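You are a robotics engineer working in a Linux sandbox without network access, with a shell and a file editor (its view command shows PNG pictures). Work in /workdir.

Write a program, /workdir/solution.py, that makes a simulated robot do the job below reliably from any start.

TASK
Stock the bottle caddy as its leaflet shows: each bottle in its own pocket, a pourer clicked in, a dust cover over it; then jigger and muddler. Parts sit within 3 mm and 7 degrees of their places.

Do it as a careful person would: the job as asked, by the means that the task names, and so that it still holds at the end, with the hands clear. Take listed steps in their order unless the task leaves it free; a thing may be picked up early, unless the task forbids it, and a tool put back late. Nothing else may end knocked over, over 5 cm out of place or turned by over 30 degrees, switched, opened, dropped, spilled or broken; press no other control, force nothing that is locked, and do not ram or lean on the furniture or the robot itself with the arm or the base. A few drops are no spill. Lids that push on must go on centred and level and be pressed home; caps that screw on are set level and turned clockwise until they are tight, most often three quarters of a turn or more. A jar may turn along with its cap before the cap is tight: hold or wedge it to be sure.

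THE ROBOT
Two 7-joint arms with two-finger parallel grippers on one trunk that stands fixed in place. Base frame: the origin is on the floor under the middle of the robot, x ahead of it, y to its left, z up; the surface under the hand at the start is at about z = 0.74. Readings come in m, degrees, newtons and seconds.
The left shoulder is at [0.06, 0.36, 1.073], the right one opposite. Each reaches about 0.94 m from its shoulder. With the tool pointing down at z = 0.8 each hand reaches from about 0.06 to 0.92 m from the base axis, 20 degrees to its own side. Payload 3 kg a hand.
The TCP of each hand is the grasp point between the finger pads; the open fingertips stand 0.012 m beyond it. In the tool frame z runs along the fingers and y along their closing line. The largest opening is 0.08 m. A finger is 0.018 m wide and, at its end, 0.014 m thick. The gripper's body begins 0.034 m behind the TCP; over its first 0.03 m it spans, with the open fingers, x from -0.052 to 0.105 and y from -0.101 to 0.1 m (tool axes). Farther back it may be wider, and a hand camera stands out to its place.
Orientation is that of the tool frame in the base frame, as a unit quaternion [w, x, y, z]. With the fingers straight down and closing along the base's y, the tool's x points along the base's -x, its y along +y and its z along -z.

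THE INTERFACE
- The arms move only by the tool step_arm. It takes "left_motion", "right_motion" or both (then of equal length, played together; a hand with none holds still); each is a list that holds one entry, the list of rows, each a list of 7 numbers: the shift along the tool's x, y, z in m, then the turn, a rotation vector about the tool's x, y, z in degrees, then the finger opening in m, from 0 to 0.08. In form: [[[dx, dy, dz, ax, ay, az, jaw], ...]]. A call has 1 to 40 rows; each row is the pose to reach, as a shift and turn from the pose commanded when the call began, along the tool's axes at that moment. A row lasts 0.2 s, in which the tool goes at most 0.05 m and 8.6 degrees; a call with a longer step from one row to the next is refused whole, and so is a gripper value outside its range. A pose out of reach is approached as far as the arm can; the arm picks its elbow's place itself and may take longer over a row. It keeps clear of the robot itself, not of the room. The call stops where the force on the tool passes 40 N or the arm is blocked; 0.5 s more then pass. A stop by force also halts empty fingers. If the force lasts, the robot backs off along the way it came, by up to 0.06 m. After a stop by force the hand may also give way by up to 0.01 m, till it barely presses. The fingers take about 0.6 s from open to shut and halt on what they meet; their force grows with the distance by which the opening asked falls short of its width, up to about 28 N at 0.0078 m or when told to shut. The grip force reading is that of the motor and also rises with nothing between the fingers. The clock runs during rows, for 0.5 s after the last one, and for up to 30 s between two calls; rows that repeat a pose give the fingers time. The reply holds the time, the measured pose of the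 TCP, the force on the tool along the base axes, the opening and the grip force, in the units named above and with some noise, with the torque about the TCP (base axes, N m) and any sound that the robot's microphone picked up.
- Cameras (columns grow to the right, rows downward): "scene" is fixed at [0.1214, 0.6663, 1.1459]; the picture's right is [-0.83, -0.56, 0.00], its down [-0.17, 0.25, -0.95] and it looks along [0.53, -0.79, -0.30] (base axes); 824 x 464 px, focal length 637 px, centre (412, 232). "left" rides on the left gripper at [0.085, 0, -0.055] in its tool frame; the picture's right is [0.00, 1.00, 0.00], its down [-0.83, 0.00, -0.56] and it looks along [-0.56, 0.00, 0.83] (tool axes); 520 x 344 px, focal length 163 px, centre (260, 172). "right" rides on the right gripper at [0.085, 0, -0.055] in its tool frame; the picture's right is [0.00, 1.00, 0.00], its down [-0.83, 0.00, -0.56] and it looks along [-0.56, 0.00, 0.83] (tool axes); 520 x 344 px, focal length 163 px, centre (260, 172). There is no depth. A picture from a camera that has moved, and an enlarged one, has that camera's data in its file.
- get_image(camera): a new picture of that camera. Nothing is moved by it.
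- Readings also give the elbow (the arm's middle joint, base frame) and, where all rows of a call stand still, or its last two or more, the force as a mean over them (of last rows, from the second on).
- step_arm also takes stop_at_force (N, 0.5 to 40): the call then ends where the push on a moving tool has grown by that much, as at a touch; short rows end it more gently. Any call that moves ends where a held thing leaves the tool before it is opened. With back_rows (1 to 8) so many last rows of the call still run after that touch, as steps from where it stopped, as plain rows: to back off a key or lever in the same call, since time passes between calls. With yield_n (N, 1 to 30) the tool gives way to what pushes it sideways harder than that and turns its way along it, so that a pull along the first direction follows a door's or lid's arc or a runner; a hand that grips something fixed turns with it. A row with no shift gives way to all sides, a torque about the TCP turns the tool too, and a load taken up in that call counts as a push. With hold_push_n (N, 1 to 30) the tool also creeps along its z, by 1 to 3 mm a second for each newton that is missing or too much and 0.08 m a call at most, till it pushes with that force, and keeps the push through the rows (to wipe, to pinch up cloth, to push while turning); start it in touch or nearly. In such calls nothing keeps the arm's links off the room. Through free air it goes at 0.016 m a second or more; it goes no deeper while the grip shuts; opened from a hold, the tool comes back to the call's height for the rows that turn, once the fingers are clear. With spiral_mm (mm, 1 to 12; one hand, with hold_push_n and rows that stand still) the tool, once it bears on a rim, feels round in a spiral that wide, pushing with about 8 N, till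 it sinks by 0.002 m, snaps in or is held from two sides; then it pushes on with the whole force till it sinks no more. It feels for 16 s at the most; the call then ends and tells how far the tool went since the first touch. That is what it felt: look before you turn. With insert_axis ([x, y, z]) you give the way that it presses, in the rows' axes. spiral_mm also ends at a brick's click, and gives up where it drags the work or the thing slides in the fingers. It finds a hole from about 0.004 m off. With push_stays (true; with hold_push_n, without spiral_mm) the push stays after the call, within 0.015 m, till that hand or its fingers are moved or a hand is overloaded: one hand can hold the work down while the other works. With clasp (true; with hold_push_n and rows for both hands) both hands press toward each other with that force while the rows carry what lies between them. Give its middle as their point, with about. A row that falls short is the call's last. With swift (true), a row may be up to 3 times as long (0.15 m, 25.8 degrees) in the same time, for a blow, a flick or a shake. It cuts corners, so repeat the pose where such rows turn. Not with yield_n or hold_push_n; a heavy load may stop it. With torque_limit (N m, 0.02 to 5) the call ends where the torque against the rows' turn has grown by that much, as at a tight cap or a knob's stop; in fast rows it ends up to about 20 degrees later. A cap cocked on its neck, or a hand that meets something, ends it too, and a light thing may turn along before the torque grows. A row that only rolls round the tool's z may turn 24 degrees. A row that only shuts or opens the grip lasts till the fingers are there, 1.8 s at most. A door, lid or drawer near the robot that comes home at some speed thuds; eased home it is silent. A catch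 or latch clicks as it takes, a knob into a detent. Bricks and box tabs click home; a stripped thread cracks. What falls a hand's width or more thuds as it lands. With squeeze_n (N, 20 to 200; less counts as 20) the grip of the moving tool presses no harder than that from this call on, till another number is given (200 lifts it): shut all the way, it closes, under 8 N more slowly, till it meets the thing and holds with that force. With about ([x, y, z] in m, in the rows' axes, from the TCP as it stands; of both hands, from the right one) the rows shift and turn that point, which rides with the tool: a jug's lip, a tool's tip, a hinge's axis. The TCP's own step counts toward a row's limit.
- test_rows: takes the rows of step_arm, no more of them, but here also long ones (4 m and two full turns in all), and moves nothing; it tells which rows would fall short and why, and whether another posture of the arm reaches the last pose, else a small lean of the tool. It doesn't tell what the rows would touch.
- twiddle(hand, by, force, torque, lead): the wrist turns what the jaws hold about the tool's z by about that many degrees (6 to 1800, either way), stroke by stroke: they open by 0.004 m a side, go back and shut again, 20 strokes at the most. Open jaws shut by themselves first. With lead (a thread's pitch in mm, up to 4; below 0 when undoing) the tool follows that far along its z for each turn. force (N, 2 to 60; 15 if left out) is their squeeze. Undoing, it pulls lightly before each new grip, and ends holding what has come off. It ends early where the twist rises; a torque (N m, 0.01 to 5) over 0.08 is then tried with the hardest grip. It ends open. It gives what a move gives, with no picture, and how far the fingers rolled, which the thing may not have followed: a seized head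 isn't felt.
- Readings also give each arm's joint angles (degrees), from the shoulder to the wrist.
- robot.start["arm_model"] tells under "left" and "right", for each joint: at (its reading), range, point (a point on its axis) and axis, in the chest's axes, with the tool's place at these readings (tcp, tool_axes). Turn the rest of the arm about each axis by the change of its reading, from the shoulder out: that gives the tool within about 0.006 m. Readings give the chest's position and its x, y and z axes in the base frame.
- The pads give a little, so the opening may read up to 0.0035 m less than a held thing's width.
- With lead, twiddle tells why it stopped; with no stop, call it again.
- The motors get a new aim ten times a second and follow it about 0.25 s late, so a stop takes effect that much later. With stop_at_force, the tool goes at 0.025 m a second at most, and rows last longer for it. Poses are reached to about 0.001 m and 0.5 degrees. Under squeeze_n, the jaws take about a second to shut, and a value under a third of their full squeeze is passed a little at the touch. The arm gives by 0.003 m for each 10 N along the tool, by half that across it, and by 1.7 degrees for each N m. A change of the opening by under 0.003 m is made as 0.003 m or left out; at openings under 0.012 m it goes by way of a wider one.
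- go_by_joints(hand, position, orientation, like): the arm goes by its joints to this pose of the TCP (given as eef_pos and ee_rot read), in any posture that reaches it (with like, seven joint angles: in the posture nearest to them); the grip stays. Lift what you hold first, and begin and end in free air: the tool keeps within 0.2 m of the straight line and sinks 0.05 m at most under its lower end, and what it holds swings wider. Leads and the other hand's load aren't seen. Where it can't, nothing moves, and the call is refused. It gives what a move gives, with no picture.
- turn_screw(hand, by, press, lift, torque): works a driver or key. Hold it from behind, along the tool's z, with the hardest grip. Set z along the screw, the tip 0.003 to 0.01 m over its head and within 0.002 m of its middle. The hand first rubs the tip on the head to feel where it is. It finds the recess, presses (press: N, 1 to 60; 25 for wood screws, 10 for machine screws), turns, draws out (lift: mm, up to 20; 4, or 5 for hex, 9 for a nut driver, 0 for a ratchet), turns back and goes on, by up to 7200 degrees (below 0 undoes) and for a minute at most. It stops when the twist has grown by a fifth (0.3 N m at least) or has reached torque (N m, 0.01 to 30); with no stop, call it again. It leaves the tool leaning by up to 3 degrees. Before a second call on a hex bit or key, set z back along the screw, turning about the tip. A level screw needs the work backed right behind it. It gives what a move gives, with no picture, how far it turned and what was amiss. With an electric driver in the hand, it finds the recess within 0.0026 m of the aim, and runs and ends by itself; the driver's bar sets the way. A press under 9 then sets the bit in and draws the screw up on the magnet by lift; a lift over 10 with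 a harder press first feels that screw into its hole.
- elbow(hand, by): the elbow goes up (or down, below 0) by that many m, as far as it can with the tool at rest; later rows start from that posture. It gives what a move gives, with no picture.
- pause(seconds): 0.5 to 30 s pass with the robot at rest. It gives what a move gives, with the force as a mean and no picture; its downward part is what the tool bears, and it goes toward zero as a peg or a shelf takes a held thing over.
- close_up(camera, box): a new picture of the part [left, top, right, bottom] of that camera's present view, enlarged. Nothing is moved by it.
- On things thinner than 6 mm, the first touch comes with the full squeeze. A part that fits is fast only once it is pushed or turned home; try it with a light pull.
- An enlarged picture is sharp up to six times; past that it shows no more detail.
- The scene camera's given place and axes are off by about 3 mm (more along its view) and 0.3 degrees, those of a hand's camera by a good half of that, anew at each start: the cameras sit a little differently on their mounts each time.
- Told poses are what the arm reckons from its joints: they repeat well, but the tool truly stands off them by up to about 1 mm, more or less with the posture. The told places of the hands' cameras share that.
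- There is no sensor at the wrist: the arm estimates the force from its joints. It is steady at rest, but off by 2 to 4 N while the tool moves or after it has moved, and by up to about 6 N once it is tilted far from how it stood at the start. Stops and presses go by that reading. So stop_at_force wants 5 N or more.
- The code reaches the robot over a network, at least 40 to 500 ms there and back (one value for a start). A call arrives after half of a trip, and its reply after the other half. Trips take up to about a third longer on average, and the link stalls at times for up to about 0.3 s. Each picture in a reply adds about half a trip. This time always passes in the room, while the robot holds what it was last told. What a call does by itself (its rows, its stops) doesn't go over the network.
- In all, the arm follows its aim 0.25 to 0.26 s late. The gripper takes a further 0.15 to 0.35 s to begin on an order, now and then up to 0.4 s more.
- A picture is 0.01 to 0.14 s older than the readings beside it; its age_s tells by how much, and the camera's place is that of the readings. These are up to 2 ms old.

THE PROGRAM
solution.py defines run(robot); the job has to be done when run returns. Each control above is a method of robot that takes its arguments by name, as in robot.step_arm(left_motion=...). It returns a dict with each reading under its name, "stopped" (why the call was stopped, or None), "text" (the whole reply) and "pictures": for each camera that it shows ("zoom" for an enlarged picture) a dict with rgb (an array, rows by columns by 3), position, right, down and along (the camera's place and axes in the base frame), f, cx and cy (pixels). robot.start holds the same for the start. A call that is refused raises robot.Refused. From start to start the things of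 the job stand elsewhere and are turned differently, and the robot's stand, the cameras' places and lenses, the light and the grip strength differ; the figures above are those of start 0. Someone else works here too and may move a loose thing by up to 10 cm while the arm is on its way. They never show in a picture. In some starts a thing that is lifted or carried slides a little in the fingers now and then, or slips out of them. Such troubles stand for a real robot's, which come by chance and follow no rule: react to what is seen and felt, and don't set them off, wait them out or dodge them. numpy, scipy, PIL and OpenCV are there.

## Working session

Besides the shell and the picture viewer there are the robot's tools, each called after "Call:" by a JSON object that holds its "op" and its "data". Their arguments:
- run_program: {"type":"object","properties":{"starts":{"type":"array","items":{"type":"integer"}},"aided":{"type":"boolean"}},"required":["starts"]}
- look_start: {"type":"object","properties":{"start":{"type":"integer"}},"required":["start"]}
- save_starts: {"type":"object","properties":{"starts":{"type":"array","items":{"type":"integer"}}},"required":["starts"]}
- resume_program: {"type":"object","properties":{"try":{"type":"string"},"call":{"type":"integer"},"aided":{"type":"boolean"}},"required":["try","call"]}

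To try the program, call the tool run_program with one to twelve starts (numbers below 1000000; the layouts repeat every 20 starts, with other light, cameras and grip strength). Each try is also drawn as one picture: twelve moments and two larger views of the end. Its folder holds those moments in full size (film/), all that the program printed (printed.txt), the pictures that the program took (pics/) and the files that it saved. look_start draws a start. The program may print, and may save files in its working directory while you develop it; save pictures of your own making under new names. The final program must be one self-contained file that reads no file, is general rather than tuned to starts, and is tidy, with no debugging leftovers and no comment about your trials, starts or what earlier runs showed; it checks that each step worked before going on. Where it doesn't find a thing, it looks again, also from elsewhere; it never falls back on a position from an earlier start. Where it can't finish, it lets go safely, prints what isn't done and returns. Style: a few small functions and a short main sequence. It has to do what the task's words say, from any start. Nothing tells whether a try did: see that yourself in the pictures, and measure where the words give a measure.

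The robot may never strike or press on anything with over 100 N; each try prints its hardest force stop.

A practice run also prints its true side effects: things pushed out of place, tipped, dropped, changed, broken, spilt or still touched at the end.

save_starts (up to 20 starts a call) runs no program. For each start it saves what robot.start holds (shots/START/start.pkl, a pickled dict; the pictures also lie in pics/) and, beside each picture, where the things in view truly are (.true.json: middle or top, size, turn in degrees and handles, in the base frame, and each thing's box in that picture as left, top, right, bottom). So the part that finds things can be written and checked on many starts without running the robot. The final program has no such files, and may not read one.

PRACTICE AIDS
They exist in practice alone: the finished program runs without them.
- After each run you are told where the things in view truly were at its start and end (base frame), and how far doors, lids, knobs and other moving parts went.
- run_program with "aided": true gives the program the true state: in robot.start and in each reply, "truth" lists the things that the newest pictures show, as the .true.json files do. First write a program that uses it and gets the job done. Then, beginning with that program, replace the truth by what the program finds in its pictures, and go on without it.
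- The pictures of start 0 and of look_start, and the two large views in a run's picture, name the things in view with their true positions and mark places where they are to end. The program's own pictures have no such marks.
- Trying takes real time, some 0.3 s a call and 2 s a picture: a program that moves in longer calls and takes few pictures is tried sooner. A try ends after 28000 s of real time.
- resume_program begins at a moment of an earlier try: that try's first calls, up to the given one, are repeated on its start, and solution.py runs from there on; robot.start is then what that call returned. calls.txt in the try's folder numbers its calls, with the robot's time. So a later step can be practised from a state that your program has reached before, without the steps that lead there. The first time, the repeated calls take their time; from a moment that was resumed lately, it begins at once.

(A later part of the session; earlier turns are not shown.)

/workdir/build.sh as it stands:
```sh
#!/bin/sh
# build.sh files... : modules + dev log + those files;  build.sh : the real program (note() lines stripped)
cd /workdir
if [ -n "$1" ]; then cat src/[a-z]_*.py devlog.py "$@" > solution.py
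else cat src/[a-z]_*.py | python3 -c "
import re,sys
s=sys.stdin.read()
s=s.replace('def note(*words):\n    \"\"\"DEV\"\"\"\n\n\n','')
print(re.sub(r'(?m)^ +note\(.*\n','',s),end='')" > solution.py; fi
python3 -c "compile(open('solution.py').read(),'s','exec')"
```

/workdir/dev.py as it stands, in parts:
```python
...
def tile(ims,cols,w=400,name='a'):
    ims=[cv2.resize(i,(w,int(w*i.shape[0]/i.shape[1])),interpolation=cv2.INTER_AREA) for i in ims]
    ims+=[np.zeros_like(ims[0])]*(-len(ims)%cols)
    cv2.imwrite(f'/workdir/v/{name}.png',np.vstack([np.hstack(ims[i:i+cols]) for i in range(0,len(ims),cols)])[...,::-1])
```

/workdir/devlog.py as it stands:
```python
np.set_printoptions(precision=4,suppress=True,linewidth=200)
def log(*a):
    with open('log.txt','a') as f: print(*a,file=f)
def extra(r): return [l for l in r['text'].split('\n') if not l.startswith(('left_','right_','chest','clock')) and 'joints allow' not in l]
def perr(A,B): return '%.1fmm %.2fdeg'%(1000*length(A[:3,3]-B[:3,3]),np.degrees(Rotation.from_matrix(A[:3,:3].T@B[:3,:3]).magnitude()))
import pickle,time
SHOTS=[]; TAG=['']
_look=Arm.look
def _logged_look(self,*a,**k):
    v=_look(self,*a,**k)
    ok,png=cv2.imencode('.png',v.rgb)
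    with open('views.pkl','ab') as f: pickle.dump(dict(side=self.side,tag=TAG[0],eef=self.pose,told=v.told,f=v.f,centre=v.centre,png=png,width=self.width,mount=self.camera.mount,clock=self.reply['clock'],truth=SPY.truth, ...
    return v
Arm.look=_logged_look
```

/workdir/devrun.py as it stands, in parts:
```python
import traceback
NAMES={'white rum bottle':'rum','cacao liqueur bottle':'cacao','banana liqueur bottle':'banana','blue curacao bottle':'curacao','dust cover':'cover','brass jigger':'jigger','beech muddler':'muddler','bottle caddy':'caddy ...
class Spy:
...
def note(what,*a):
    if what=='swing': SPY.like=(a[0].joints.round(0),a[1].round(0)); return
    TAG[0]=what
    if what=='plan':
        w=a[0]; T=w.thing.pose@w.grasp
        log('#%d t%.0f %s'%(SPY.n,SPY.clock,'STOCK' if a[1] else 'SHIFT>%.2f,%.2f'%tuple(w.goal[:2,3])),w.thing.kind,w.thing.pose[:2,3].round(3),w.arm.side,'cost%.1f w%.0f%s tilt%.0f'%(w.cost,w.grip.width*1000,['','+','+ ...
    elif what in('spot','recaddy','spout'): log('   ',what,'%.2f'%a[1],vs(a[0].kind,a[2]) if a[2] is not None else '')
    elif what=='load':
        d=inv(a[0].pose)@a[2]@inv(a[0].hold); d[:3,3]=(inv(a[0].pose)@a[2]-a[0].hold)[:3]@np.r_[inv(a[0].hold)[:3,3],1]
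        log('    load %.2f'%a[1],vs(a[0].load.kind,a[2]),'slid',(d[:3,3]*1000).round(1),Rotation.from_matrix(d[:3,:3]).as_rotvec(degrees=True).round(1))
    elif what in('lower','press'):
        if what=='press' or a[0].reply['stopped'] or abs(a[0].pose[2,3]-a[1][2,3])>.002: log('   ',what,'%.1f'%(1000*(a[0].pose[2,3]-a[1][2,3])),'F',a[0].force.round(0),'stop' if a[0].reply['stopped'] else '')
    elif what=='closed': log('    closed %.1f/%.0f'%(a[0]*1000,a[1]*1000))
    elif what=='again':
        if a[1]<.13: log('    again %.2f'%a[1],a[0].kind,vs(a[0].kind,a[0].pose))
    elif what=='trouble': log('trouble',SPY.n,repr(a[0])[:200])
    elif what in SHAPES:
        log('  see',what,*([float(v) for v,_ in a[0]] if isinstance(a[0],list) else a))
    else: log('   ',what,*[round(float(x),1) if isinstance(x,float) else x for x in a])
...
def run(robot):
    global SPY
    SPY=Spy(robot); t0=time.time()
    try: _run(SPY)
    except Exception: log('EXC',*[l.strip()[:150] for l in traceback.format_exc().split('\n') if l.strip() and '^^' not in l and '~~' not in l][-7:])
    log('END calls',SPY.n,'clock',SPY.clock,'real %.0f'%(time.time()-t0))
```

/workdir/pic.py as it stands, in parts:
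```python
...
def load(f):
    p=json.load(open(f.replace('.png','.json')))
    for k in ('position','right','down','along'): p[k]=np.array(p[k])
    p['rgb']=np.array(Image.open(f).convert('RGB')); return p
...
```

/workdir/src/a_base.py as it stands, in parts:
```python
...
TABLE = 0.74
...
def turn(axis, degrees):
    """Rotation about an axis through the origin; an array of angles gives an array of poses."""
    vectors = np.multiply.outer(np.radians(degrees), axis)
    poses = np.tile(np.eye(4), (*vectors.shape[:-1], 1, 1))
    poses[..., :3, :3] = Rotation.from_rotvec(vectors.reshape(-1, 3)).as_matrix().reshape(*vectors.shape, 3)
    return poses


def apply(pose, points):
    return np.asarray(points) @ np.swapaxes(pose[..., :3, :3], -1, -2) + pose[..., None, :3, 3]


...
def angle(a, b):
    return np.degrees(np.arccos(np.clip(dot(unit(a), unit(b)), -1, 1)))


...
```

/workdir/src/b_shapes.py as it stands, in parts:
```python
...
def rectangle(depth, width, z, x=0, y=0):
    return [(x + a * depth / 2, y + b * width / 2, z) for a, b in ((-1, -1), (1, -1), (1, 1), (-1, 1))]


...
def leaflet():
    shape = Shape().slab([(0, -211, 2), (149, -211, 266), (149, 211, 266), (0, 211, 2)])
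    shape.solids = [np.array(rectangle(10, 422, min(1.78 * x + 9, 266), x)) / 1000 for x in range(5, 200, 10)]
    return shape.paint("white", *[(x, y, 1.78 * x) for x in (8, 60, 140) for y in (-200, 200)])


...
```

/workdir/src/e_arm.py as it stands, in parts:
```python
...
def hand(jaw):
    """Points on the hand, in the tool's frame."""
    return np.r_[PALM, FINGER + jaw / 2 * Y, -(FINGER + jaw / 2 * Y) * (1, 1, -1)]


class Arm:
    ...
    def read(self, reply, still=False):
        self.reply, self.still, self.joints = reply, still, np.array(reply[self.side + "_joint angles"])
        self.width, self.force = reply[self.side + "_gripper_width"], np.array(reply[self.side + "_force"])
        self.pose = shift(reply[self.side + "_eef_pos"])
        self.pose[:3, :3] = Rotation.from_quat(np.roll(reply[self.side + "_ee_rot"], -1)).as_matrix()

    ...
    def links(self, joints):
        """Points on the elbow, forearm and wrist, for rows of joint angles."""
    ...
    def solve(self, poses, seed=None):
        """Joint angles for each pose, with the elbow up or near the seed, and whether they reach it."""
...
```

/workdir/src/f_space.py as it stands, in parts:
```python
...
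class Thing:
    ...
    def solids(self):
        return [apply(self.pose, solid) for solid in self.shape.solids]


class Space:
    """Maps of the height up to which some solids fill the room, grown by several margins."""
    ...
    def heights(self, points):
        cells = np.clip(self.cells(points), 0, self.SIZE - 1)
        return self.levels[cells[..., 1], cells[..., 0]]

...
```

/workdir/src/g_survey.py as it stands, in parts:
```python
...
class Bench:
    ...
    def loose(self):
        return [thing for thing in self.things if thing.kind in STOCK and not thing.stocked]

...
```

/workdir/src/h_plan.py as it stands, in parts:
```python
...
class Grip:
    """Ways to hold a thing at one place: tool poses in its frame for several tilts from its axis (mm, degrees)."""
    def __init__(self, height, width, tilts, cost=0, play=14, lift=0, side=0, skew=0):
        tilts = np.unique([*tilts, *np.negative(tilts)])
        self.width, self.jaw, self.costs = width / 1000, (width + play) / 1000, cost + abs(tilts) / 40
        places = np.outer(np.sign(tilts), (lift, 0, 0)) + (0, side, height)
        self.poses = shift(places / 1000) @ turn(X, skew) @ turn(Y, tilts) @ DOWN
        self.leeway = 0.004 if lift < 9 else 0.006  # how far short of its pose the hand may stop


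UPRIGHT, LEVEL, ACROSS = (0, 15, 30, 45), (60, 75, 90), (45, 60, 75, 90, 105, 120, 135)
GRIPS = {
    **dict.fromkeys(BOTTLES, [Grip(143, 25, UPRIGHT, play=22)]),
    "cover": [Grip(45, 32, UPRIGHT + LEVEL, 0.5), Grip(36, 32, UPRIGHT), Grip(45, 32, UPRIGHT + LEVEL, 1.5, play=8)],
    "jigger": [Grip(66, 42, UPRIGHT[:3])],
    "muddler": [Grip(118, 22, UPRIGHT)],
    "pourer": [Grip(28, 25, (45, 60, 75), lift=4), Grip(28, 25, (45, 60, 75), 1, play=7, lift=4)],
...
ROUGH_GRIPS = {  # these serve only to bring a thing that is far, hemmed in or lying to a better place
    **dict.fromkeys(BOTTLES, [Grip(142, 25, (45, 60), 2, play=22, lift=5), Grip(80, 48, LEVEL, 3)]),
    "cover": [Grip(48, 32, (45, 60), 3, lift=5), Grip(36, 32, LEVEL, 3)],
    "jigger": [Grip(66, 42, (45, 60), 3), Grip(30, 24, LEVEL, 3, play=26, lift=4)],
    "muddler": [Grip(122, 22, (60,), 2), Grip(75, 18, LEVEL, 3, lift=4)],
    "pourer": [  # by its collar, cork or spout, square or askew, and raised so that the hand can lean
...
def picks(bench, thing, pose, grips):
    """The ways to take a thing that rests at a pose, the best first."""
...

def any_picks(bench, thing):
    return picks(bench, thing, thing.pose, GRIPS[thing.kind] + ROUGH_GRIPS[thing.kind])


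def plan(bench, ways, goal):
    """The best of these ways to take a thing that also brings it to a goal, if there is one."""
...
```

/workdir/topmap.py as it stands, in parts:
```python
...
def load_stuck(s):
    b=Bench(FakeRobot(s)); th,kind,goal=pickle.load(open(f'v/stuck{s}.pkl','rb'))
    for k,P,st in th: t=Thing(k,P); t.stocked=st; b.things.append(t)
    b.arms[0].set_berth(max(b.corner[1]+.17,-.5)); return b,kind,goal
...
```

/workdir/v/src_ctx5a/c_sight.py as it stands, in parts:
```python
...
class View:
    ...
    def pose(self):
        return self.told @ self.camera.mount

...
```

```bash
cd /workdir && export OMP_NUM_THREADS=1 OPENBLAS_NUM_THREADS=1 && (HOOK=hook1.py timeout 560 python3 mock.py "[13,0,4,5,7]" > o1.txt 2>&1 & HOOK=hook1.py timeout 560 python3 mock.py "[16,8,12,14,18]" > o2.txt 2>&1; wait); cat o1.txt o2.txt; cat t35.py; cat sum.py
```

```text
  risk 13 3.4 left [ 0.72 -0.15  0.97]
13  caR0 cuR0 ruL0 baL1 poR3,r0,r0 poR3,r15,r0 poR6,r0,r0 (pouw19)R10 poL2,r0,r0 coL1 coR1 coR1 coR1 jiR0 muR0 END calls 563 clock 0.0 real 41
0  cuR0 baR0 caL0 ruL0 (pouw39)R10 poL2,r0,r0 (pouw39)R11 poR2,r0,r0 (pouw29)R11 poL2,r0,r0 (pouw39)R12 poR2,r0,r0 coL1 coR1 coR1 coR1 jiR0 muR0 END calls 609 clock 0.0 real 79
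4  cuL0 ruR0 baL0 caL0 poR2,r30,r0 poR6,r0,r0 (pouw25)R9 poR2,r0,r0 (pouw29)R11 poR2,r0,r0 coL1 coR1 coR1 coR2 jiR0 muR0 END calls 575 clock 0.0 real 50
5  cuR0 ruR0 caR0 baL0 poR6,l15,r0 (pouw29)R11 poR2,l15,r0 (covw32)L3 poR2,r0,r0 (covw32)R5 (pouw39+)R14 poR3,r0 coR1 coL1 coR2 coR3 jiR0 muR0 END calls 603 clock 0.0 real 60
7  baR0 caR0 ruL0 (curw25)L3 cuR0 poR3,r15,l15 (pouw19)R9 poL2,r15,r0 (pouw30)R17 poL2,r0,r0 (pouw39+)R11 poR2,r0,r0 coL1 coR1 coR1 coR1 jiR0 muR0 END calls 633 clock 0.0 real 64
  slow 16 pourer 26
16  caR0 ruL0 baR0 cuL1 (pouw19)L9 poR2,r0,r0 (pouw29)R11 poL2,r15,r0 (pouw29)R11 poR2,r0,r0 (pouw39)R12 poL2,r0,r0 coR1 coR1 coR1 coR1 jiR0 muR0 END calls 625 clock 0.0 real 100
  risk 8 8.9 right [ 0.84 -0.2   1.01]
8  baR0 caR0 cuR0 (rumw25)L9 ruL1 poR2,r45,r45 (pouw39)R15 poL4,r45,r30 (pouw29++)R19 poR3,r15 SHORT right [ 0.841 -0.201  0.99 ] [ 22.  65. -23.  34.   5.  86. -90.],r45,r30 (mudw22)R3 (pouw29)R12 poR2,r0,r15 coR2 coR2 coR1 coR4 jiR0 muR0 END calls 691 clock 0.0 real 86
12  (covw32)R4 caR0 baL0 cuR0 ruL0 poR4,r0,r0 (pouw39)R11 poR3,l0,r0 (pouw29)R12 poL3,l0,r0 (pouw25++)R15 poR2,r0,r0 coL1 coR1 coR1 coR1 jiR0 muR0 END calls 622 clock 0.0 real 74
14  (pouw19)R10 cuR0 caL0 ruR0 baR0 poR2,r0,r0 poR3,r0,r0 (pouw29)R15 poR2,r0,r0 (mudw22)R3 (pouw39+)R14 poR3,r0 coL1 coL1 coL2 coR3 jiL0 muR2 SHORT right [ 0.448 -0.335  0.948] [  1. -20.   3. 164. -18.  24.  50.] SHORT right [ 0.448 -0.335  0.948] [  1. -20.   3. 164. -18.  24.  50.] SHORT right [ 0.448 -0.335  0.918] [ -4. -14.   7. 164. -22.  18.  53.] END calls 610 clock 0.0 real 42
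18  caR0 baR0 cuR0 ruL0 poL4,l30,r15 (pouw39)R12 poR2,r0,r0 (mudw22)R4 poR6,r0,r0 (pouw25++)R17 poR3,r0,r0 coR1 coR1 coR1 coR1 jiR0 muL0 END calls 603 clock 0.0 real 70
import sys; __name__='x'; sys.argv=sys.argv[:1]
exec(open('topmap.py').read())
b,kind,goal=load_stuck(1); t=[t for t in b.loose() if t.kind=='pourer'][0]; a=b.arms[0]
for label,without in(('stuck',[]),('nobottles',[x for x in b.things if x.stocked])):
    space=b.space(a,t,*without); print(label)
    for h,w,side,skew in[(28,25,0,0),(11,19,0,0),(8,19,0,0),(27,29,-1.5,30),(14,30,4,30),(12,24,2,15),(27,28,-1,15),(16,39,5.5,62),(15,35,5,45)]:
        for sg in((1,-1) if skew else(1,)):
            out=[]
            for lift in(0,2,4,6,9.5):
                g=Grip(h,w,np.arange(60,151,5),0,8,lift,side*sg,skew*sg)
                P=(t.pose@turn(Z,np.arange(0,360,7.5))@g.poses[:,None]).reshape(-1,4,4)
                c,q=rate(a,space,P,g.jaw); ok=np.isfinite(c)
                if ok.any(): k=np.argmin(c); out.append('l%g n%d c%.1f phi%d spin%.1f tilt%.0f'%(lift,ok.sum(),c[k],np.unique([*np.arange(60,151,5),*-np.arange(60,151,5)])[k//48],k%48*7.5,angle(P[k,:3,2],-Z)))
            if out: print(' ',h,w,skew*sg,out)
"""sum.py N : compact digest of the logs of run N (default: last)"""
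import sys,glob,re
ds=sorted(glob.glob('/workdir/runs/*_start*')); n=sys.argv[1] if len(sys.argv)>1 else ds[-1].split('/')[-1][:3]
for d in glob.glob(f'/workdir/runs/{int(n):03d}_start*'):
    out=d.split('start')[-1]+':'
    for l in open(d+'/log.txt'):
        w=l.split()
        if not w: continue
        if l[0]=='#': out+=(' '+w[3][:2] if w[2]=='STOCK' else ' (%s%s)'%(w[3][:3],w[-2]))+w[-4][0].upper()+w[-1][4:]
        elif w[0]=='pinch': out+=',%s%.0f'%(w[1][0],float(w[2]))
        elif w[0]=='!' and 'snap' in l: out+='*'
        elif w[0] in('spot','load','recaddy','spout'):
            e=re.search(r'e\[(.*?)\]',l); e=max(abs(float(x)) for x in e.group(1).split()) if e else 0
            t=re.search(r'tilt([\d.]+)/(\d+)',l); t=abs(min(float(t.group(1)),180-float(t.group(1)))-min(float(t.group(2)),180-float(t.group(2)))) if t else 0
            sl=re.search(r'slid \[(.*?)\] \[(.*?)\]',l); sl=max(abs(float(x)) for x in (sl.group(1)+' '+sl.group(2)).split()) if sl else 0
            if float(w[1])<.11 or e>1.9 or t>3.5 or sl>3.5: out+='\n     '+' '.join(w)
        elif w[0]=='lower' and float(w[1])>2.5 or w[0] in('EXC','END','trouble','MOVED','REFUSED','!','DONE'): out+='\n     '+' '.join(w)[:220 if w[0]!='EXC' else 600]
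    print(out)
```

```bash
cd /workdir && export OMP_NUM_THREADS=1 OPENBLAS_NUM_THREADS=1 && cat topmap.py && python3 topmap.py "[1]" && ls v | head -50 && cat shots/1/pics/*right.true.json | python3 -c "
import json,sys
d=json.load(sys.stdin)
for t in (d if isinstance(d,list) else d.get('things',d)): print(t)
" | cut -c1-220
```

```text
import sys; __name__='x'
exec(open('t12.py').read())
def load_stuck(s):
    b=Bench(FakeRobot(s)); th,kind,goal=pickle.load(open(f'v/stuck{s}.pkl','rb'))
    for k,P,st in th: t=Thing(k,P); t.stocked=st; b.things.append(t)
    b.arms[0].set_berth(max(b.corner[1]+.17,-.5)); return b,kind,goal
COL={'cover':(220,40,40),'pourer':(0,160,0),'muddler':(200,120,0),'block':(230,200,150),'caddy':(120,80,50),'table':(150,150,150),'leaflet':(200,200,255),'jigger':(180,150,0)}
def topmap(b,title,x0=.3,x1=1.1,y0=-.72,y1=.3,k=640):
    im=np.full((int((x1-x0)*k),int((y1-y0)*k),3),255,np.uint8)
    px=lambda p:np.c_[(y1-p[:,1])*k,(x1-p[:,0])*k].astype(np.int32)
    sol=sorted([(s_[:,2].max(),i,t.kind,s_) for i,t in enumerate(b.things) for s_ in t.solids()],key=lambda r:r[:2])
    for h,_,kind,s_ in sol: cv2.fillConvexPoly(im,cv2.convexHull(px(s_)),COL.get(kind,(60,60,200)))
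    f=b.one('table').pose[0,3]; cv2.line(im,*map(tuple,px(np.array([[f,-1],[f,1]])).tolist()),(0,0,0))
    for x in np.arange(.4,1.1,.1): cv2.putText(im,'%.1f'%x,tuple(px(np.array([[x,y1]]))[0].tolist()),0,.4,(0,0,0))
    for y in np.arange(-.6,.3,.1): cv2.putText(im,'%.1f'%y,tuple(px(np.array([[x0+.005,y]]))[0].tolist()),0,.4,(0,0,0))
    cv2.putText(im,title,(40,20),0,.6,(0,0,0),2); return im
if len(sys.argv)>1:
    tile([topmap(load_stuck(s)[0],str(s)) for s in eval(sys.argv[1])],2,652)
a.png
b.png
b_shapes_old.py
c.png
feas0.pkl
feas1.pkl
hard.pkl
spouts.pkl
src_ctx5a
stuck1.pkl
stuck7.pkl
stuck8.pkl
things0.pkl
things1.pkl
things10.pkl
things11.pkl
things12.pkl
things13.pkl
things14.pkl
things15.pkl
things16.pkl
things17.pkl
things18.pkl
things19.pkl
things2.pkl
things3.pkl
things4.pkl
things5.pkl
things6.pkl
things7.pkl
things8.pkl
things9.pkl
{'name': 'bottle caddy', 'centre': [0.792, -0.16, 0.765], 'size': [0.304, 0.148, 0.051], 'yaw': -90.0, 'tilt': 0, 'foot_top_z': [0.74, 0.791], 'box': [279, 219, 393, 262]}
{'name': 'white rum bottle', 'centre': [0.925, 0.165, 0.82], 'size': [0.048, 0.048, 0.16], 'yaw': -104.0, 'tilt': 0, 'foot_top_z': [0.74, 0.9], 'box': [408, 255, 462, 311]}
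{'name': 'dust cover', 'centre': [0.662, -0.06, 0.77], 'size': [0.032, 0.032, 0.06], 'yaw': 165.0, 'tilt': 0, 'foot_top_z': [0.74, 0.8], 'box': [376, 198, 407, 226]}
{'name': 'cacao liqueur bottle', 'centre': [0.724, 0.059, 0.82], 'size': [0.048, 0.048, 0.16], 'yaw': -50.0, 'tilt': 0, 'foot_top_z': [0.74, 0.9], 'box': [407, 214, 491, 288]}
{'name': 'dust cover', 'centre': [0.677, -0.147, 0.77], 'size': [0.032, 0.032, 0.06], 'yaw': 56.0, 'tilt': 0, 'foot_top_z': [0.74, 0.8], 'box': [341, 203, 366, 230]}
{'name': 'banana liqueur bottle', 'centre': [0.595, 0.128, 0.82], 'size': [0.048, 0.048, 0.16], 'yaw': -84.0, 'tilt': 0, 'foot_top_z': [0.74, 0.9], 'box': [464, 175, 520, 224]}
{'name': 'dust cover', 'centre': [0.627, -0.413, 0.77], 'size': [0.032, 0.032, 0.06], 'yaw': 4.0, 'tilt': 0, 'foot_top_z': [0.74, 0.8], 'box': [234, 187, 250, 216]}
{'name': 'blue curacao bottle', 'centre': [0.62, 0.054, 0.82], 'size': [0.048, 0.048, 0.16], 'yaw': 180.0, 'tilt': 0, 'foot_top_z': [0.74, 0.9], 'box': [427, 183, 520, 261]}
{'name': 'dust cover', 'centre': [0.598, -0.16, 0.77], 'size': [0.032, 0.032, 0.06], 'yaw': -88.0, 'tilt': 0, 'foot_top_z': [0.74, 0.8], 'box': [344, 178, 374, 207]}
{'name': 'brass jigger', 'centre': [0.611, -0.326, 0.777], 'size': [0.042, 0.04, 0.075], 'yaw': 26.0, 'tilt': 0, 'foot_top_z': [0.74, 0.815], 'box': [272, 181, 294, 219]}
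{'name': 'beech muddler', 'centre': [0.851, -0.435, 0.817], 'size': [0.024, 0.024, 0.135], 'yaw': -88.0, 'tilt': 0, 'foot_top_z': [0.75, 0.885], 'box': [231, 255, 243, 302]}
{'name': 'pourer', 'centre': [0.872, -0.529, 0.752], 'size': [0.025, 0.025, 0.074], 'yaw': 85.0, 'tilt': 90, 'foot_top_z': [0.74, 0.765], 'box': [199, 249, 223, 258]}
{'name': 'pourer', 'centre': [0.664, -0.501, 0.752], 'size': [0.025, 0.025, 0.074], 'yaw': -56.0, 'tilt': 90, 'foot_top_z': [0.74, 0.765], 'box': [196, 202, 220, 215]}
{'name': 'pourer', 'centre': [0.942, -0.412, 0.752], 'size': [0.025, 0.025, 0.074], 'yaw': -158.0, 'tilt': 90, 'foot_top_z': [0.74, 0.765], 'box': [243, 257, 253, 271]}
{'name': 'pourer', 'centre': [0.684, -0.289, 0.752], 'size': [0.025, 0.025, 0.074], 'yaw': -109.0, 'tilt': 90, 'foot_top_z': [0.74, 0.765], 'box': [293, 211, 306, 219]}
{'name': 'cream charger', 'centre': [0.7, 0.28, 0.782], 'size': [0.018, 0.018, 0.065], 'yaw': -90.0, 'tilt': 0, 'foot_top_z': [0.75, 0.815]}
```

View /workdir/v/a.png

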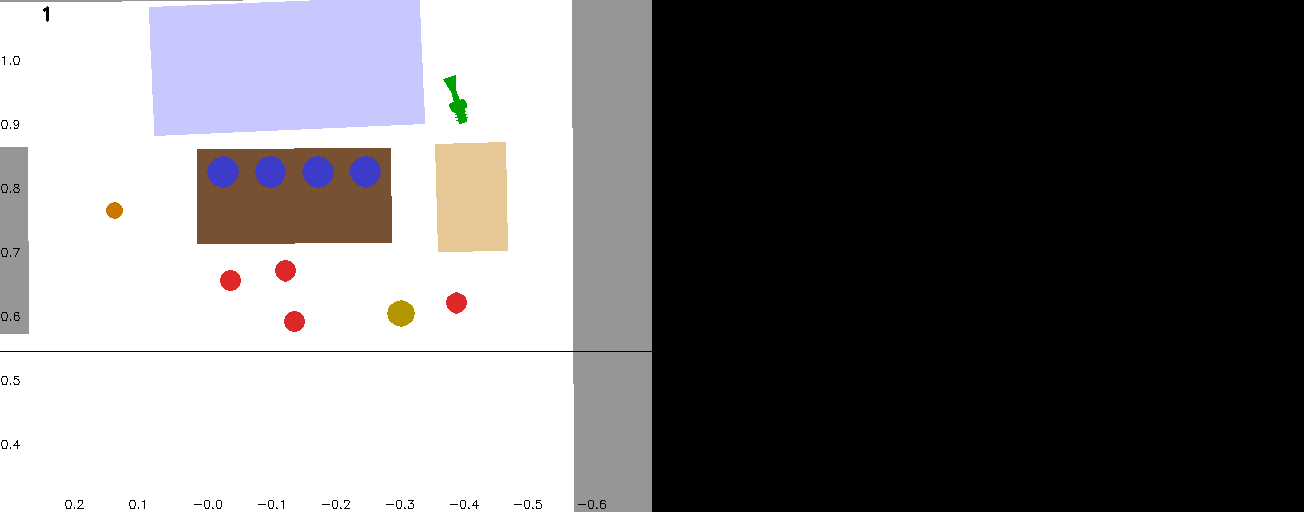

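```bash
cd /workdir && export OMP_NUM_THREADS=1 OPENBLAS_NUM_THREADS=1 && cat > t36.py <<'E'
import sys; __name__='x'; sys.argv=sys.argv[:1]
exec(open('topmap.py').read())
b,kind,goal=load_stuck(1); t=[t for t in b.loose() if t.kind=='pourer'][0]; a=b.arms[0]
sp={x.kind:Space(x.solids()) for x in b.things if x.kind in('leaflet','block','table','curacao','caddy')}; sp['floor']=Space([])
rows=[]
for h,w,side,skew in[(28,25,0,0),(11,19,0,0),(27,29,-1.5,30),(14,30,4,30),(12,24,2,15),(16,39,5.5,62),(15,35,5,45)]:
  for sg in((1,-1) if skew else(1,)):
    for lift in(4,6,9.5):
        phis=np.arange(60,151,5); g=Grip(h,w,phis,0,8,lift,side*sg,skew*sg); ph=np.unique([*phis,*-phis])
        P=(t.pose@turn(Z,np.arange(0,360,7.5))@g.poses[:,None]).reshape(-1,4,4); idx=np.arange(len(P))
        H=apply(P,hand(g.jaw)); keep=H[...,2].min(1)>TABLE-.002
        P,idx,H=P[keep],idx[keep],H[keep]
        q,ok=a.solve(P); 
        for k in np.flatnonzero(ok):
            pts=np.r_[H[k],a.links(q[k][None])[0]]
            dep={n:(s.heights(pts)[:,0]-pts[:,2]) for n,s in sp.items()}
            tot=sum((d>0).sum() for d in dep.values())
            rows.append((tot,h,w,skew*sg,lift,ph[idx[k]//48],idx[k]%48*7.5,round(angle(P[k,:3,2],-Z)),{n:(int((d>0).sum()),round(d.max()*1000),np.round(hand(g.jaw)[min(d.argmax(),len(H[k])-1)]*1000).tolist()) for n,d in dep.items() if d.max()>0}))
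rows.sort(key=lambda r:r[0])
for r in rows[:40]: print(*r)
E
python3 t36.py
```

```text
0 12 24 -15 9.5 115 180.0 25 {}
1 14 30 30 9.5 130 165.0 35 {'block': (1, 4, [-20.0, -44.0, -40.0])}
1 14 30 -30 9.5 -125 345.0 30 {'block': (1, 1, [100.0, 15.0, -40.0])}
2 14 30 30 9.5 125 165.0 30 {'leaflet': (2, 5, [100.0, 0.0, -40.0])}
2 14 30 -30 9.5 125 195.0 30 {'block': (2, 5, [-52.0, 15.0, -45.0])}
2 12 24 -15 6 110 172.5 23 {'leaflet': (2, 8, [20.0, -92.0, -34.0])}
2 12 24 -15 9.5 110 172.5 23 {'leaflet': (2, 5, [20.0, -92.0, -34.0])}
2 12 24 -15 9.5 115 172.5 28 {'block': (2, 2, [-52.0, 0.0, -45.0])}
3 14 30 -30 9.5 120 195.0 26 {'leaflet': (3, 10, [20.0, -82.0, -34.0])}
3 12 24 -15 6 115 180.0 25 {'block': (3, 2, [-52.0, 0.0, -45.0])}
3 12 24 -15 9.5 -120 345.0 30 {'block': (3, 16, [70.0, 15.0, -40.0])}
4 14 30 30 9.5 -125 15.0 30 {'block': (4, 12, [100.0, -15.0, -48.0])}
4 14 30 -30 9.5 130 195.0 35 {'block': (4, 10, [-52.0, 15.0, -45.0])}
4 12 24 -15 9.5 -120 352.5 29 {'block': (4, 17, [70.0, 15.0, -40.0])}
4 12 24 -15 9.5 -115 345.0 25 {'block': (4, 9, [70.0, 15.0, -40.0])}
4 12 24 -15 9.5 120 195.0 30 {'block': (4, 4, [-52.0, 15.0, -45.0])}
5 11 19 0 9.5 110 165.0 25 {'leaflet': (5, 49, [100.0, -15.0, -48.0])}
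5 14 30 30 9.5 -120 15.0 26 {'block': (2, 9, [100.0, -15.0, -40.0]), 'leaflet': (3, 10, [-20.0, 82.0, -34.0])}
5 14 30 -30 9.5 130 187.5 37 {'block': (4, 13, [-52.0, 15.0, -45.0]), 'leaflet': (1, 1, [20.0, -82.0, -34.0])}
5 14 30 -30 9.5 135 195.0 39 {'block': (5, 16, [-52.0, 15.0, -45.0])}
5 12 24 -15 9.5 120 187.5 29 {'block': (5, 4, [-52.0, 15.0, -45.0])}
6 11 19 0 9.5 115 165.0 29 {'block': (3, 4, [-52.0, -15.0, -45.0]), 'leaflet': (3, 18, [100.0, -15.0, -55.0])}
6 14 30 -30 9.5 -130 345.0 35 {'block': (6, 10, [100.0, 15.0, -40.0])}
6 14 30 -30 9.5 -125 337.5 30 {'caddy': (1, 2, [9.0, 33.0, 12.0]), 'table': (1, 2, [9.0, 33.0, 12.0]), 'block': (1, 2, [9.0, 33.0, 12.0]), 'leaflet': (1, 2, [9.0, 33.0, 12.0]), 'curacao': (1, 2, [9.0, 33.0, 12.0]), 'floor': (1, 2, [9.0, 33.0, 12.0])}
6 14 30 -30 9.5 -120 337.5 26 {'caddy': (1, 2, [9.0, 33.0, 12.0]), 'table': (1, 2, [9.0, 33.0, 12.0]), 'block': (1, 2, [9.0, 33.0, 12.0]), 'leaflet': (1, 2, [9.0, 33.0, 12.0]), 'curacao': (1, 2, [9.0, 33.0, 12.0]), 'floor': (1, 2, [9.0, 33.0, 12.0])}
6 14 30 -30 9.5 -115 337.5 23 {'caddy': (1, 1, [9.0, 33.0, 12.0]), 'table': (1, 1, [9.0, 33.0, 12.0]), 'block': (1, 1, [9.0, 33.0, 12.0]), 'leaflet': (1, 1, [9.0, 33.0, 12.0]), 'curacao': (1, 1, [9.0, 33.0, 12.0]), 'floor': (1, 1, [9.0, 33.0, 12.0])}
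6 14 30 -30 9.5 125 187.5 32 {'block': (2, 7, [-52.0, 15.0, -45.0]), 'leaflet': (4, 3, [12.0, -92.0, -34.0])}
6 14 30 -30 9.5 130 180.0 40 {'block': (3, 17, [-52.0, 15.0, -45.0]), 'leaflet': (3, 10, [20.0, -92.0, -34.0])}
6 12 24 -15 4 115 180.0 25 {'block': (6, 4, [-52.0, 0.0, -45.0])}
6 12 24 -15 9.5 120 172.5 33 {'block': (6, 7, [-52.0, 0.0, -45.0])}
6 12 24 -15 9.5 120 180.0 30 {'block': (6, 5, [-52.0, 0.0, -45.0])}
7 14 30 30 9.5 -125 22.5 30 {'caddy': (1, 2, [9.0, -33.0, 12.0]), 'table': (1, 2, [9.0, -33.0, 12.0]), 'block': (2, 6, [100.0, -15.0, -48.0]), 'leaflet': (1, 2, [9.0, -33.0, 12.0]), 'curacao': (1, 2, [9.0, -33.0, 12.0]), 'floor': (1, 2, [9.0, -33.0, 12.0])}
7 14 30 -30 9.5 120 187.5 27 {'block': (1, 2, [-52.0, 15.0, -45.0]), 'leaflet': (6, 17, [20.0, -92.0, -34.0])}
7 14 30 -30 9.5 125 202.5 30 {'caddy': (1, 2, [-9.0, 33.0, 12.0]), 'table': (1, 2, [-9.0, 33.0, 12.0]), 'block': (2, 2, [-52.0, 15.0, -45.0]), 'leaflet': (1, 2, [-9.0, 33.0, 12.0]), 'curacao': (1, 2, [-9.0, 33.0, 12.0]), 'floor': (1, 2, [-9.0, 33.0, 12.0])}
7 14 30 -30 9.5 135 187.5 42 {'block': (7, 19, [-52.0, 15.0, -45.0])}
8 11 19 0 9.5 -110 345.0 25 {'block': (8, 9, [78.0, 8.0, -40.0])}
8 14 30 30 9.5 135 165.0 39 {'block': (8, 7, [-20.0, -44.0, -40.0])}
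8 14 30 -30 6 125 187.5 32 {'block': (3, 11, [-52.0, 15.0, -45.0]), 'leaflet': (5, 7, [12.0, -92.0, -34.0])}
8 14 30 -30 6 130 187.5 37 {'block': (6, 17, [-52.0, 15.0, -45.0]), 'leaflet': (2, 4, [20.0, -82.0, -34.0])}
8 14 30 -30 9.5 135 180.0 45 {'block': (6, 23, [-52.0, 15.0, -45.0]), 'leaflet': (1, 11, [20.0, -92.0, -34.0]), 'curacao': (1, 46, [-20.0, -101.0, -125.0])}
```

```bash
cd /workdir && export OMP_NUM_THREADS=1 OPENBLAS_NUM_THREADS=1 && python3 - <<'E'
import re
p='src/b_shapes.py'; s=open(p).read()
s=s.replace("np.array(rectangle(10, 422, min(1.78 * x + 9, 266), x)) / 1000 for x in range(5, 200, 10)]","np.array(rectangle(4, 422, min(1.78 * x + 6, 266), x)) / 1000 for x in range(2, 200, 4)]")
open(p,'w').write(s)
p='src/h_plan.py'; s=open(p).read()
s=s.replace('''        self.leeway = 0.004 if lift < 9 else 0.006  # how far short of its pose the hand may stop
''','''        self.leeway = 0.004 if lift < 9 else 0.006  # how far short of its pose the hand may stop

    def varied(self, random):
        """The grip with the hand turned a little in several ways."""
        varied, turns = copy.copy(self), turn(random.uniform(-9, 9, (8, len(self.poses), 3)), 1)
        varied.poses, varied.costs = (self.poses @ turns).reshape(-1, 4, 4), np.tile(self.costs, len(turns))
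        return varied
''')
s=s.replace('''def any_picks(bench, thing):
    return picks(bench, thing, thing.pose, GRIPS[thing.kind] + ROUGH_GRIPS[thing.kind])
''','''def any_picks(bench, thing):
    """All ways to take a thing; in a tight spot also with the hand a little askew."""
    grips = GRIPS[thing.kind] + ROUGH_GRIPS[thing.kind]
    return picks(bench, thing, thing.pose, grips) or picks(bench, thing, thing.pose, [grip.varied(bench.random) for grip in grips])
''')
open(p,'w').write(s)
E
python3 t36.py | head -12; cat > t37.py <<'E'
import sys,time; __name__='x'; sys.argv=sys.argv[:1]
exec(open('topmap.py').read())
b,kind,goal=load_stuck(1); t=[t for t in b.loose() if t.kind=='pourer'][0]; a=b.arms[0]
grips=GRIPS['pourer']+ROUGH_GRIPS['pourer']
for g in(grips,[g.varied(b.random) for g in grips],[g.varied(b.random) for g in grips]):
    t0=time.time(); W=picks(b,t,t.pose,g); print(len(W),time.time()-t0)
    for w in W[:6]: print('  ',round(w.cost,1),w.grip.width,w.grip.leeway,(t.pose@w.grasp)[:3,3].round(4),round(angle((t.pose@w.grasp)[:3,2],-Z)))
E
python3 t37.py
```

```text
0 12 24 -15 6 110 172.5 23 {}
0 12 24 -15 9.5 110 172.5 23 {}
0 12 24 -15 9.5 115 180.0 25 {}
1 14 30 30 9.5 125 165.0 30 {'leaflet': (1, 5, [100.0, 8.0, -40.0])}
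1 14 30 30 9.5 130 165.0 35 {'block': (1, 4, [-20.0, -44.0, -40.0])}
1 14 30 -30 9.5 -125 345.0 30 {'block': (1, 1, [100.0, 15.0, -40.0])}
1 14 30 -30 9.5 120 195.0 26 {'leaflet': (1, 2, [20.0, -82.0, -34.0])}
2 14 30 -30 9.5 125 195.0 30 {'block': (2, 5, [-52.0, 15.0, -45.0])}
2 12 24 -15 9.5 115 172.5 28 {'block': (2, 2, [-52.0, 0.0, -45.0])}
3 14 30 30 9.5 -120 15.0 26 {'block': (2, 9, [100.0, -15.0, -40.0]), 'leaflet': (1, 2, [-20.0, 82.0, -34.0])}
3 14 30 -30 9.5 120 187.5 27 {'block': (1, 2, [-52.0, 15.0, -45.0]), 'leaflet': (2, 9, [20.0, -92.0, -34.0])}
3 14 30 -30 9.5 125 187.5 32 {'block': (2, 7, [-52.0, 15.0, -45.0]), 'leaflet': (1, 2, [20.0, -92.0, -34.0])}
0 0.9277248382568359
1 2.607943534851074
   13.8 0.019 0.006 [ 0.9175 -0.4186  0.7617] 26
1 2.5544557571411133
   13.7 0.019 0.006 [ 0.9175 -0.4186  0.7617] 27
```

```bash
cd /workdir && export OMP_NUM_THREADS=1 OPENBLAS_NUM_THREADS=1 && sed -i 's/random.uniform(-9, 9, (8, len/random.uniform(-9, 9, (16, len/' src/h_plan.py && HOOK=hook1.py timeout 560 python3 mock.py "[1]"; ./build.sh devrun.py; wc -l solution.py
```

```text
  risk 1 3.4 right [ 0.83 -0.05  1.01]
1  baR0 cuR0 caR0 ruL1 poR5,r30,r45 poR7,r45,r30,r30 (mudw22)R3 (pouw25++)R14 poR2,r0,r15 (pouw19)R19 poR3,r0,r0 coR2 coR1 coR1 coR1 jiR0 muR0 END calls 643 clock 0.0 real 68
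1567 solution.py
```

Call:
{"op": "run_program", "data": {"starts": [141,144,146,150,151,152,153,155,156,157,158,154], "aided": true}}

```text
start 141: the simulator could not run this start; take another

start 144: the simulator could not run this start; take another

start 146: the simulator could not run this start; take another

start 150: the simulator could not run this start; take another

start 151: the simulator could not run this start; take another

start 152: the simulator could not run this start; take another

start 153: the simulator could not run this start; take another

start 155: the simulator could not run this start; take another

start 156: the simulator could not run this start; take another

start 157: the simulator could not run this start; take another

start 158: the simulator could not run this start; take another

start 154: the simulator could not run this start; take another
```

```bash
cd /workdir && ls -t runs | head -16 && ls -la runs/$(ls -t runs | head -1) && df -h /workdir /tmp | cat && du -sh runs && free -m && ps aux --sort=-%cpu | head -5 && python3 -c "
import runpy; m=runpy.run_path('solution.py'); print('imports fine', 'run' in m)"
```

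```text
027_start156
027_start146
027_start155
027_start158
027_start157
027_start152
027_start141
027_start144
027_start154
027_start150
027_start151
027_start153
026_start7
025_start127
024_start123
023_start128
total 10172
drwxr-xr-x  4 agent agent     4096 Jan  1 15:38 .
drwxr-xr-x 92 agent agent     4096 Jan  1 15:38 ..
drwxr-xr-x  2 agent agent     4096 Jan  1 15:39 .link
-rw-r--r--  1 agent agent      329 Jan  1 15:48 log.txt
drwxr-xr-x  2 agent agent     4096 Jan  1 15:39 pics
-rw-r--r--  1 agent agent        0 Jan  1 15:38 printed.txt
-rw-r--r--  1 agent agent    79105 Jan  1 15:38 solution.py
-rw-r--r--  1 agent agent 10312819 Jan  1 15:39 views.pkl
Filesystem      Size  Used Avail Use% Mounted on
/dev/vda        252G  4.0G   78G   5% /
/dev/vda        252G  4.0G   78G   5% /
2.5G	runs
               total        used        free      shared  buff/cache   available
Mem:            3984         290        3776          13          82        3694
Swap:              0           0           0
USER       PID %CPU %MEM    VSZ   RSS TTY      STAT START   TIME COMMAND
root         1  0.2  0.3  66220 13808 ?        S<Ll 00:34   2:33 /process_api --firecracker-init --addr 0.0.0.0:2024 --max-ws-buffer-size 32768 --block-local-connections --log-vsock-port 5002 --control-vsock-port 5001 --listen-vsock-port 2024 --tcp-readiness-only --auth-required
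root      9572  0.1  0.0      0     0 ?        I    15:48   0:00 [kdamond.0]
root        51  0.0  0.0      0     0 ?        S    00:34   0:34 [kswapd0]
imports fine True
```

```bash
cd /workdir && for d in runs/027_*; do echo "$d $(wc -l < $d/log.txt) $(tail -1 $d/log.txt | cut -c1-150) | $(cat $d/printed.txt | tail -2)"; done; dmesg 2>/dev/null | tail -5
```

```text
runs/027_start141 12   see jigger 0.32 | 
runs/027_start144 12   see jigger 0.27 | 
runs/027_start146 12   see jigger 0.33 | 
runs/027_start150 12   see jigger 0.29 | 
runs/027_start151 12   see jigger 0.34 | 
runs/027_start152 12   see jigger 0.34 | 
runs/027_start153 12   see jigger 0.35 | 
runs/027_start154 12   see jigger 0.38 | 
runs/027_start155 12   see jigger 0.36 | 
runs/027_start156 12   see jigger 0.35 | 
runs/027_start157 12   see jigger 0.32 | 
runs/027_start158 12   see jigger 0.37 | 
```

```bash
cd /workdir && cat runs/027_start141/log.txt && python3 - <<'E'
p='devrun.py'; s=open(p).read()
s=s.replace("'real %.0f'%(time.time()-t0))","'real %.0f'%(time.time()-t0),'MB',peak())")
s=s.replace("import traceback\n","import traceback,resource\ndef peak(): return resource.getrusage(resource.RUSAGE_SELF).ru_maxrss//1024\n",1)
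s=s.replace("log('  see',what,*([float(v) for v,_ in a[0]] if isinstance(a[0],list) else a))","log('  see',what,*([float(v) for v,_ in a[0]] if isinstance(a[0],list) else a),'MB',peak())")
open(p,'w').write(s)
E
./build.sh devrun.py; rm -rf runs/027_*/views.pkl
```

```text
  see caddy 0.15 [ 0.795 -0.159]
  see leaflet 0.31 [ 0.899 -0.152]
  see other leaflet 0.36 [0.9   0.555]
  see table 0.36 [ 0.553 -0.575]
  see table 0.42 [ 0.553 -0.577]
  see block 0.35 [ 0.791 -0.436]
  see muddler 0.24
  see cover 0.48 0.44 0.43 0.39
  see banana 0.21
  see curacao 0.26
  see cacao 0.36
  see jigger 0.32
```

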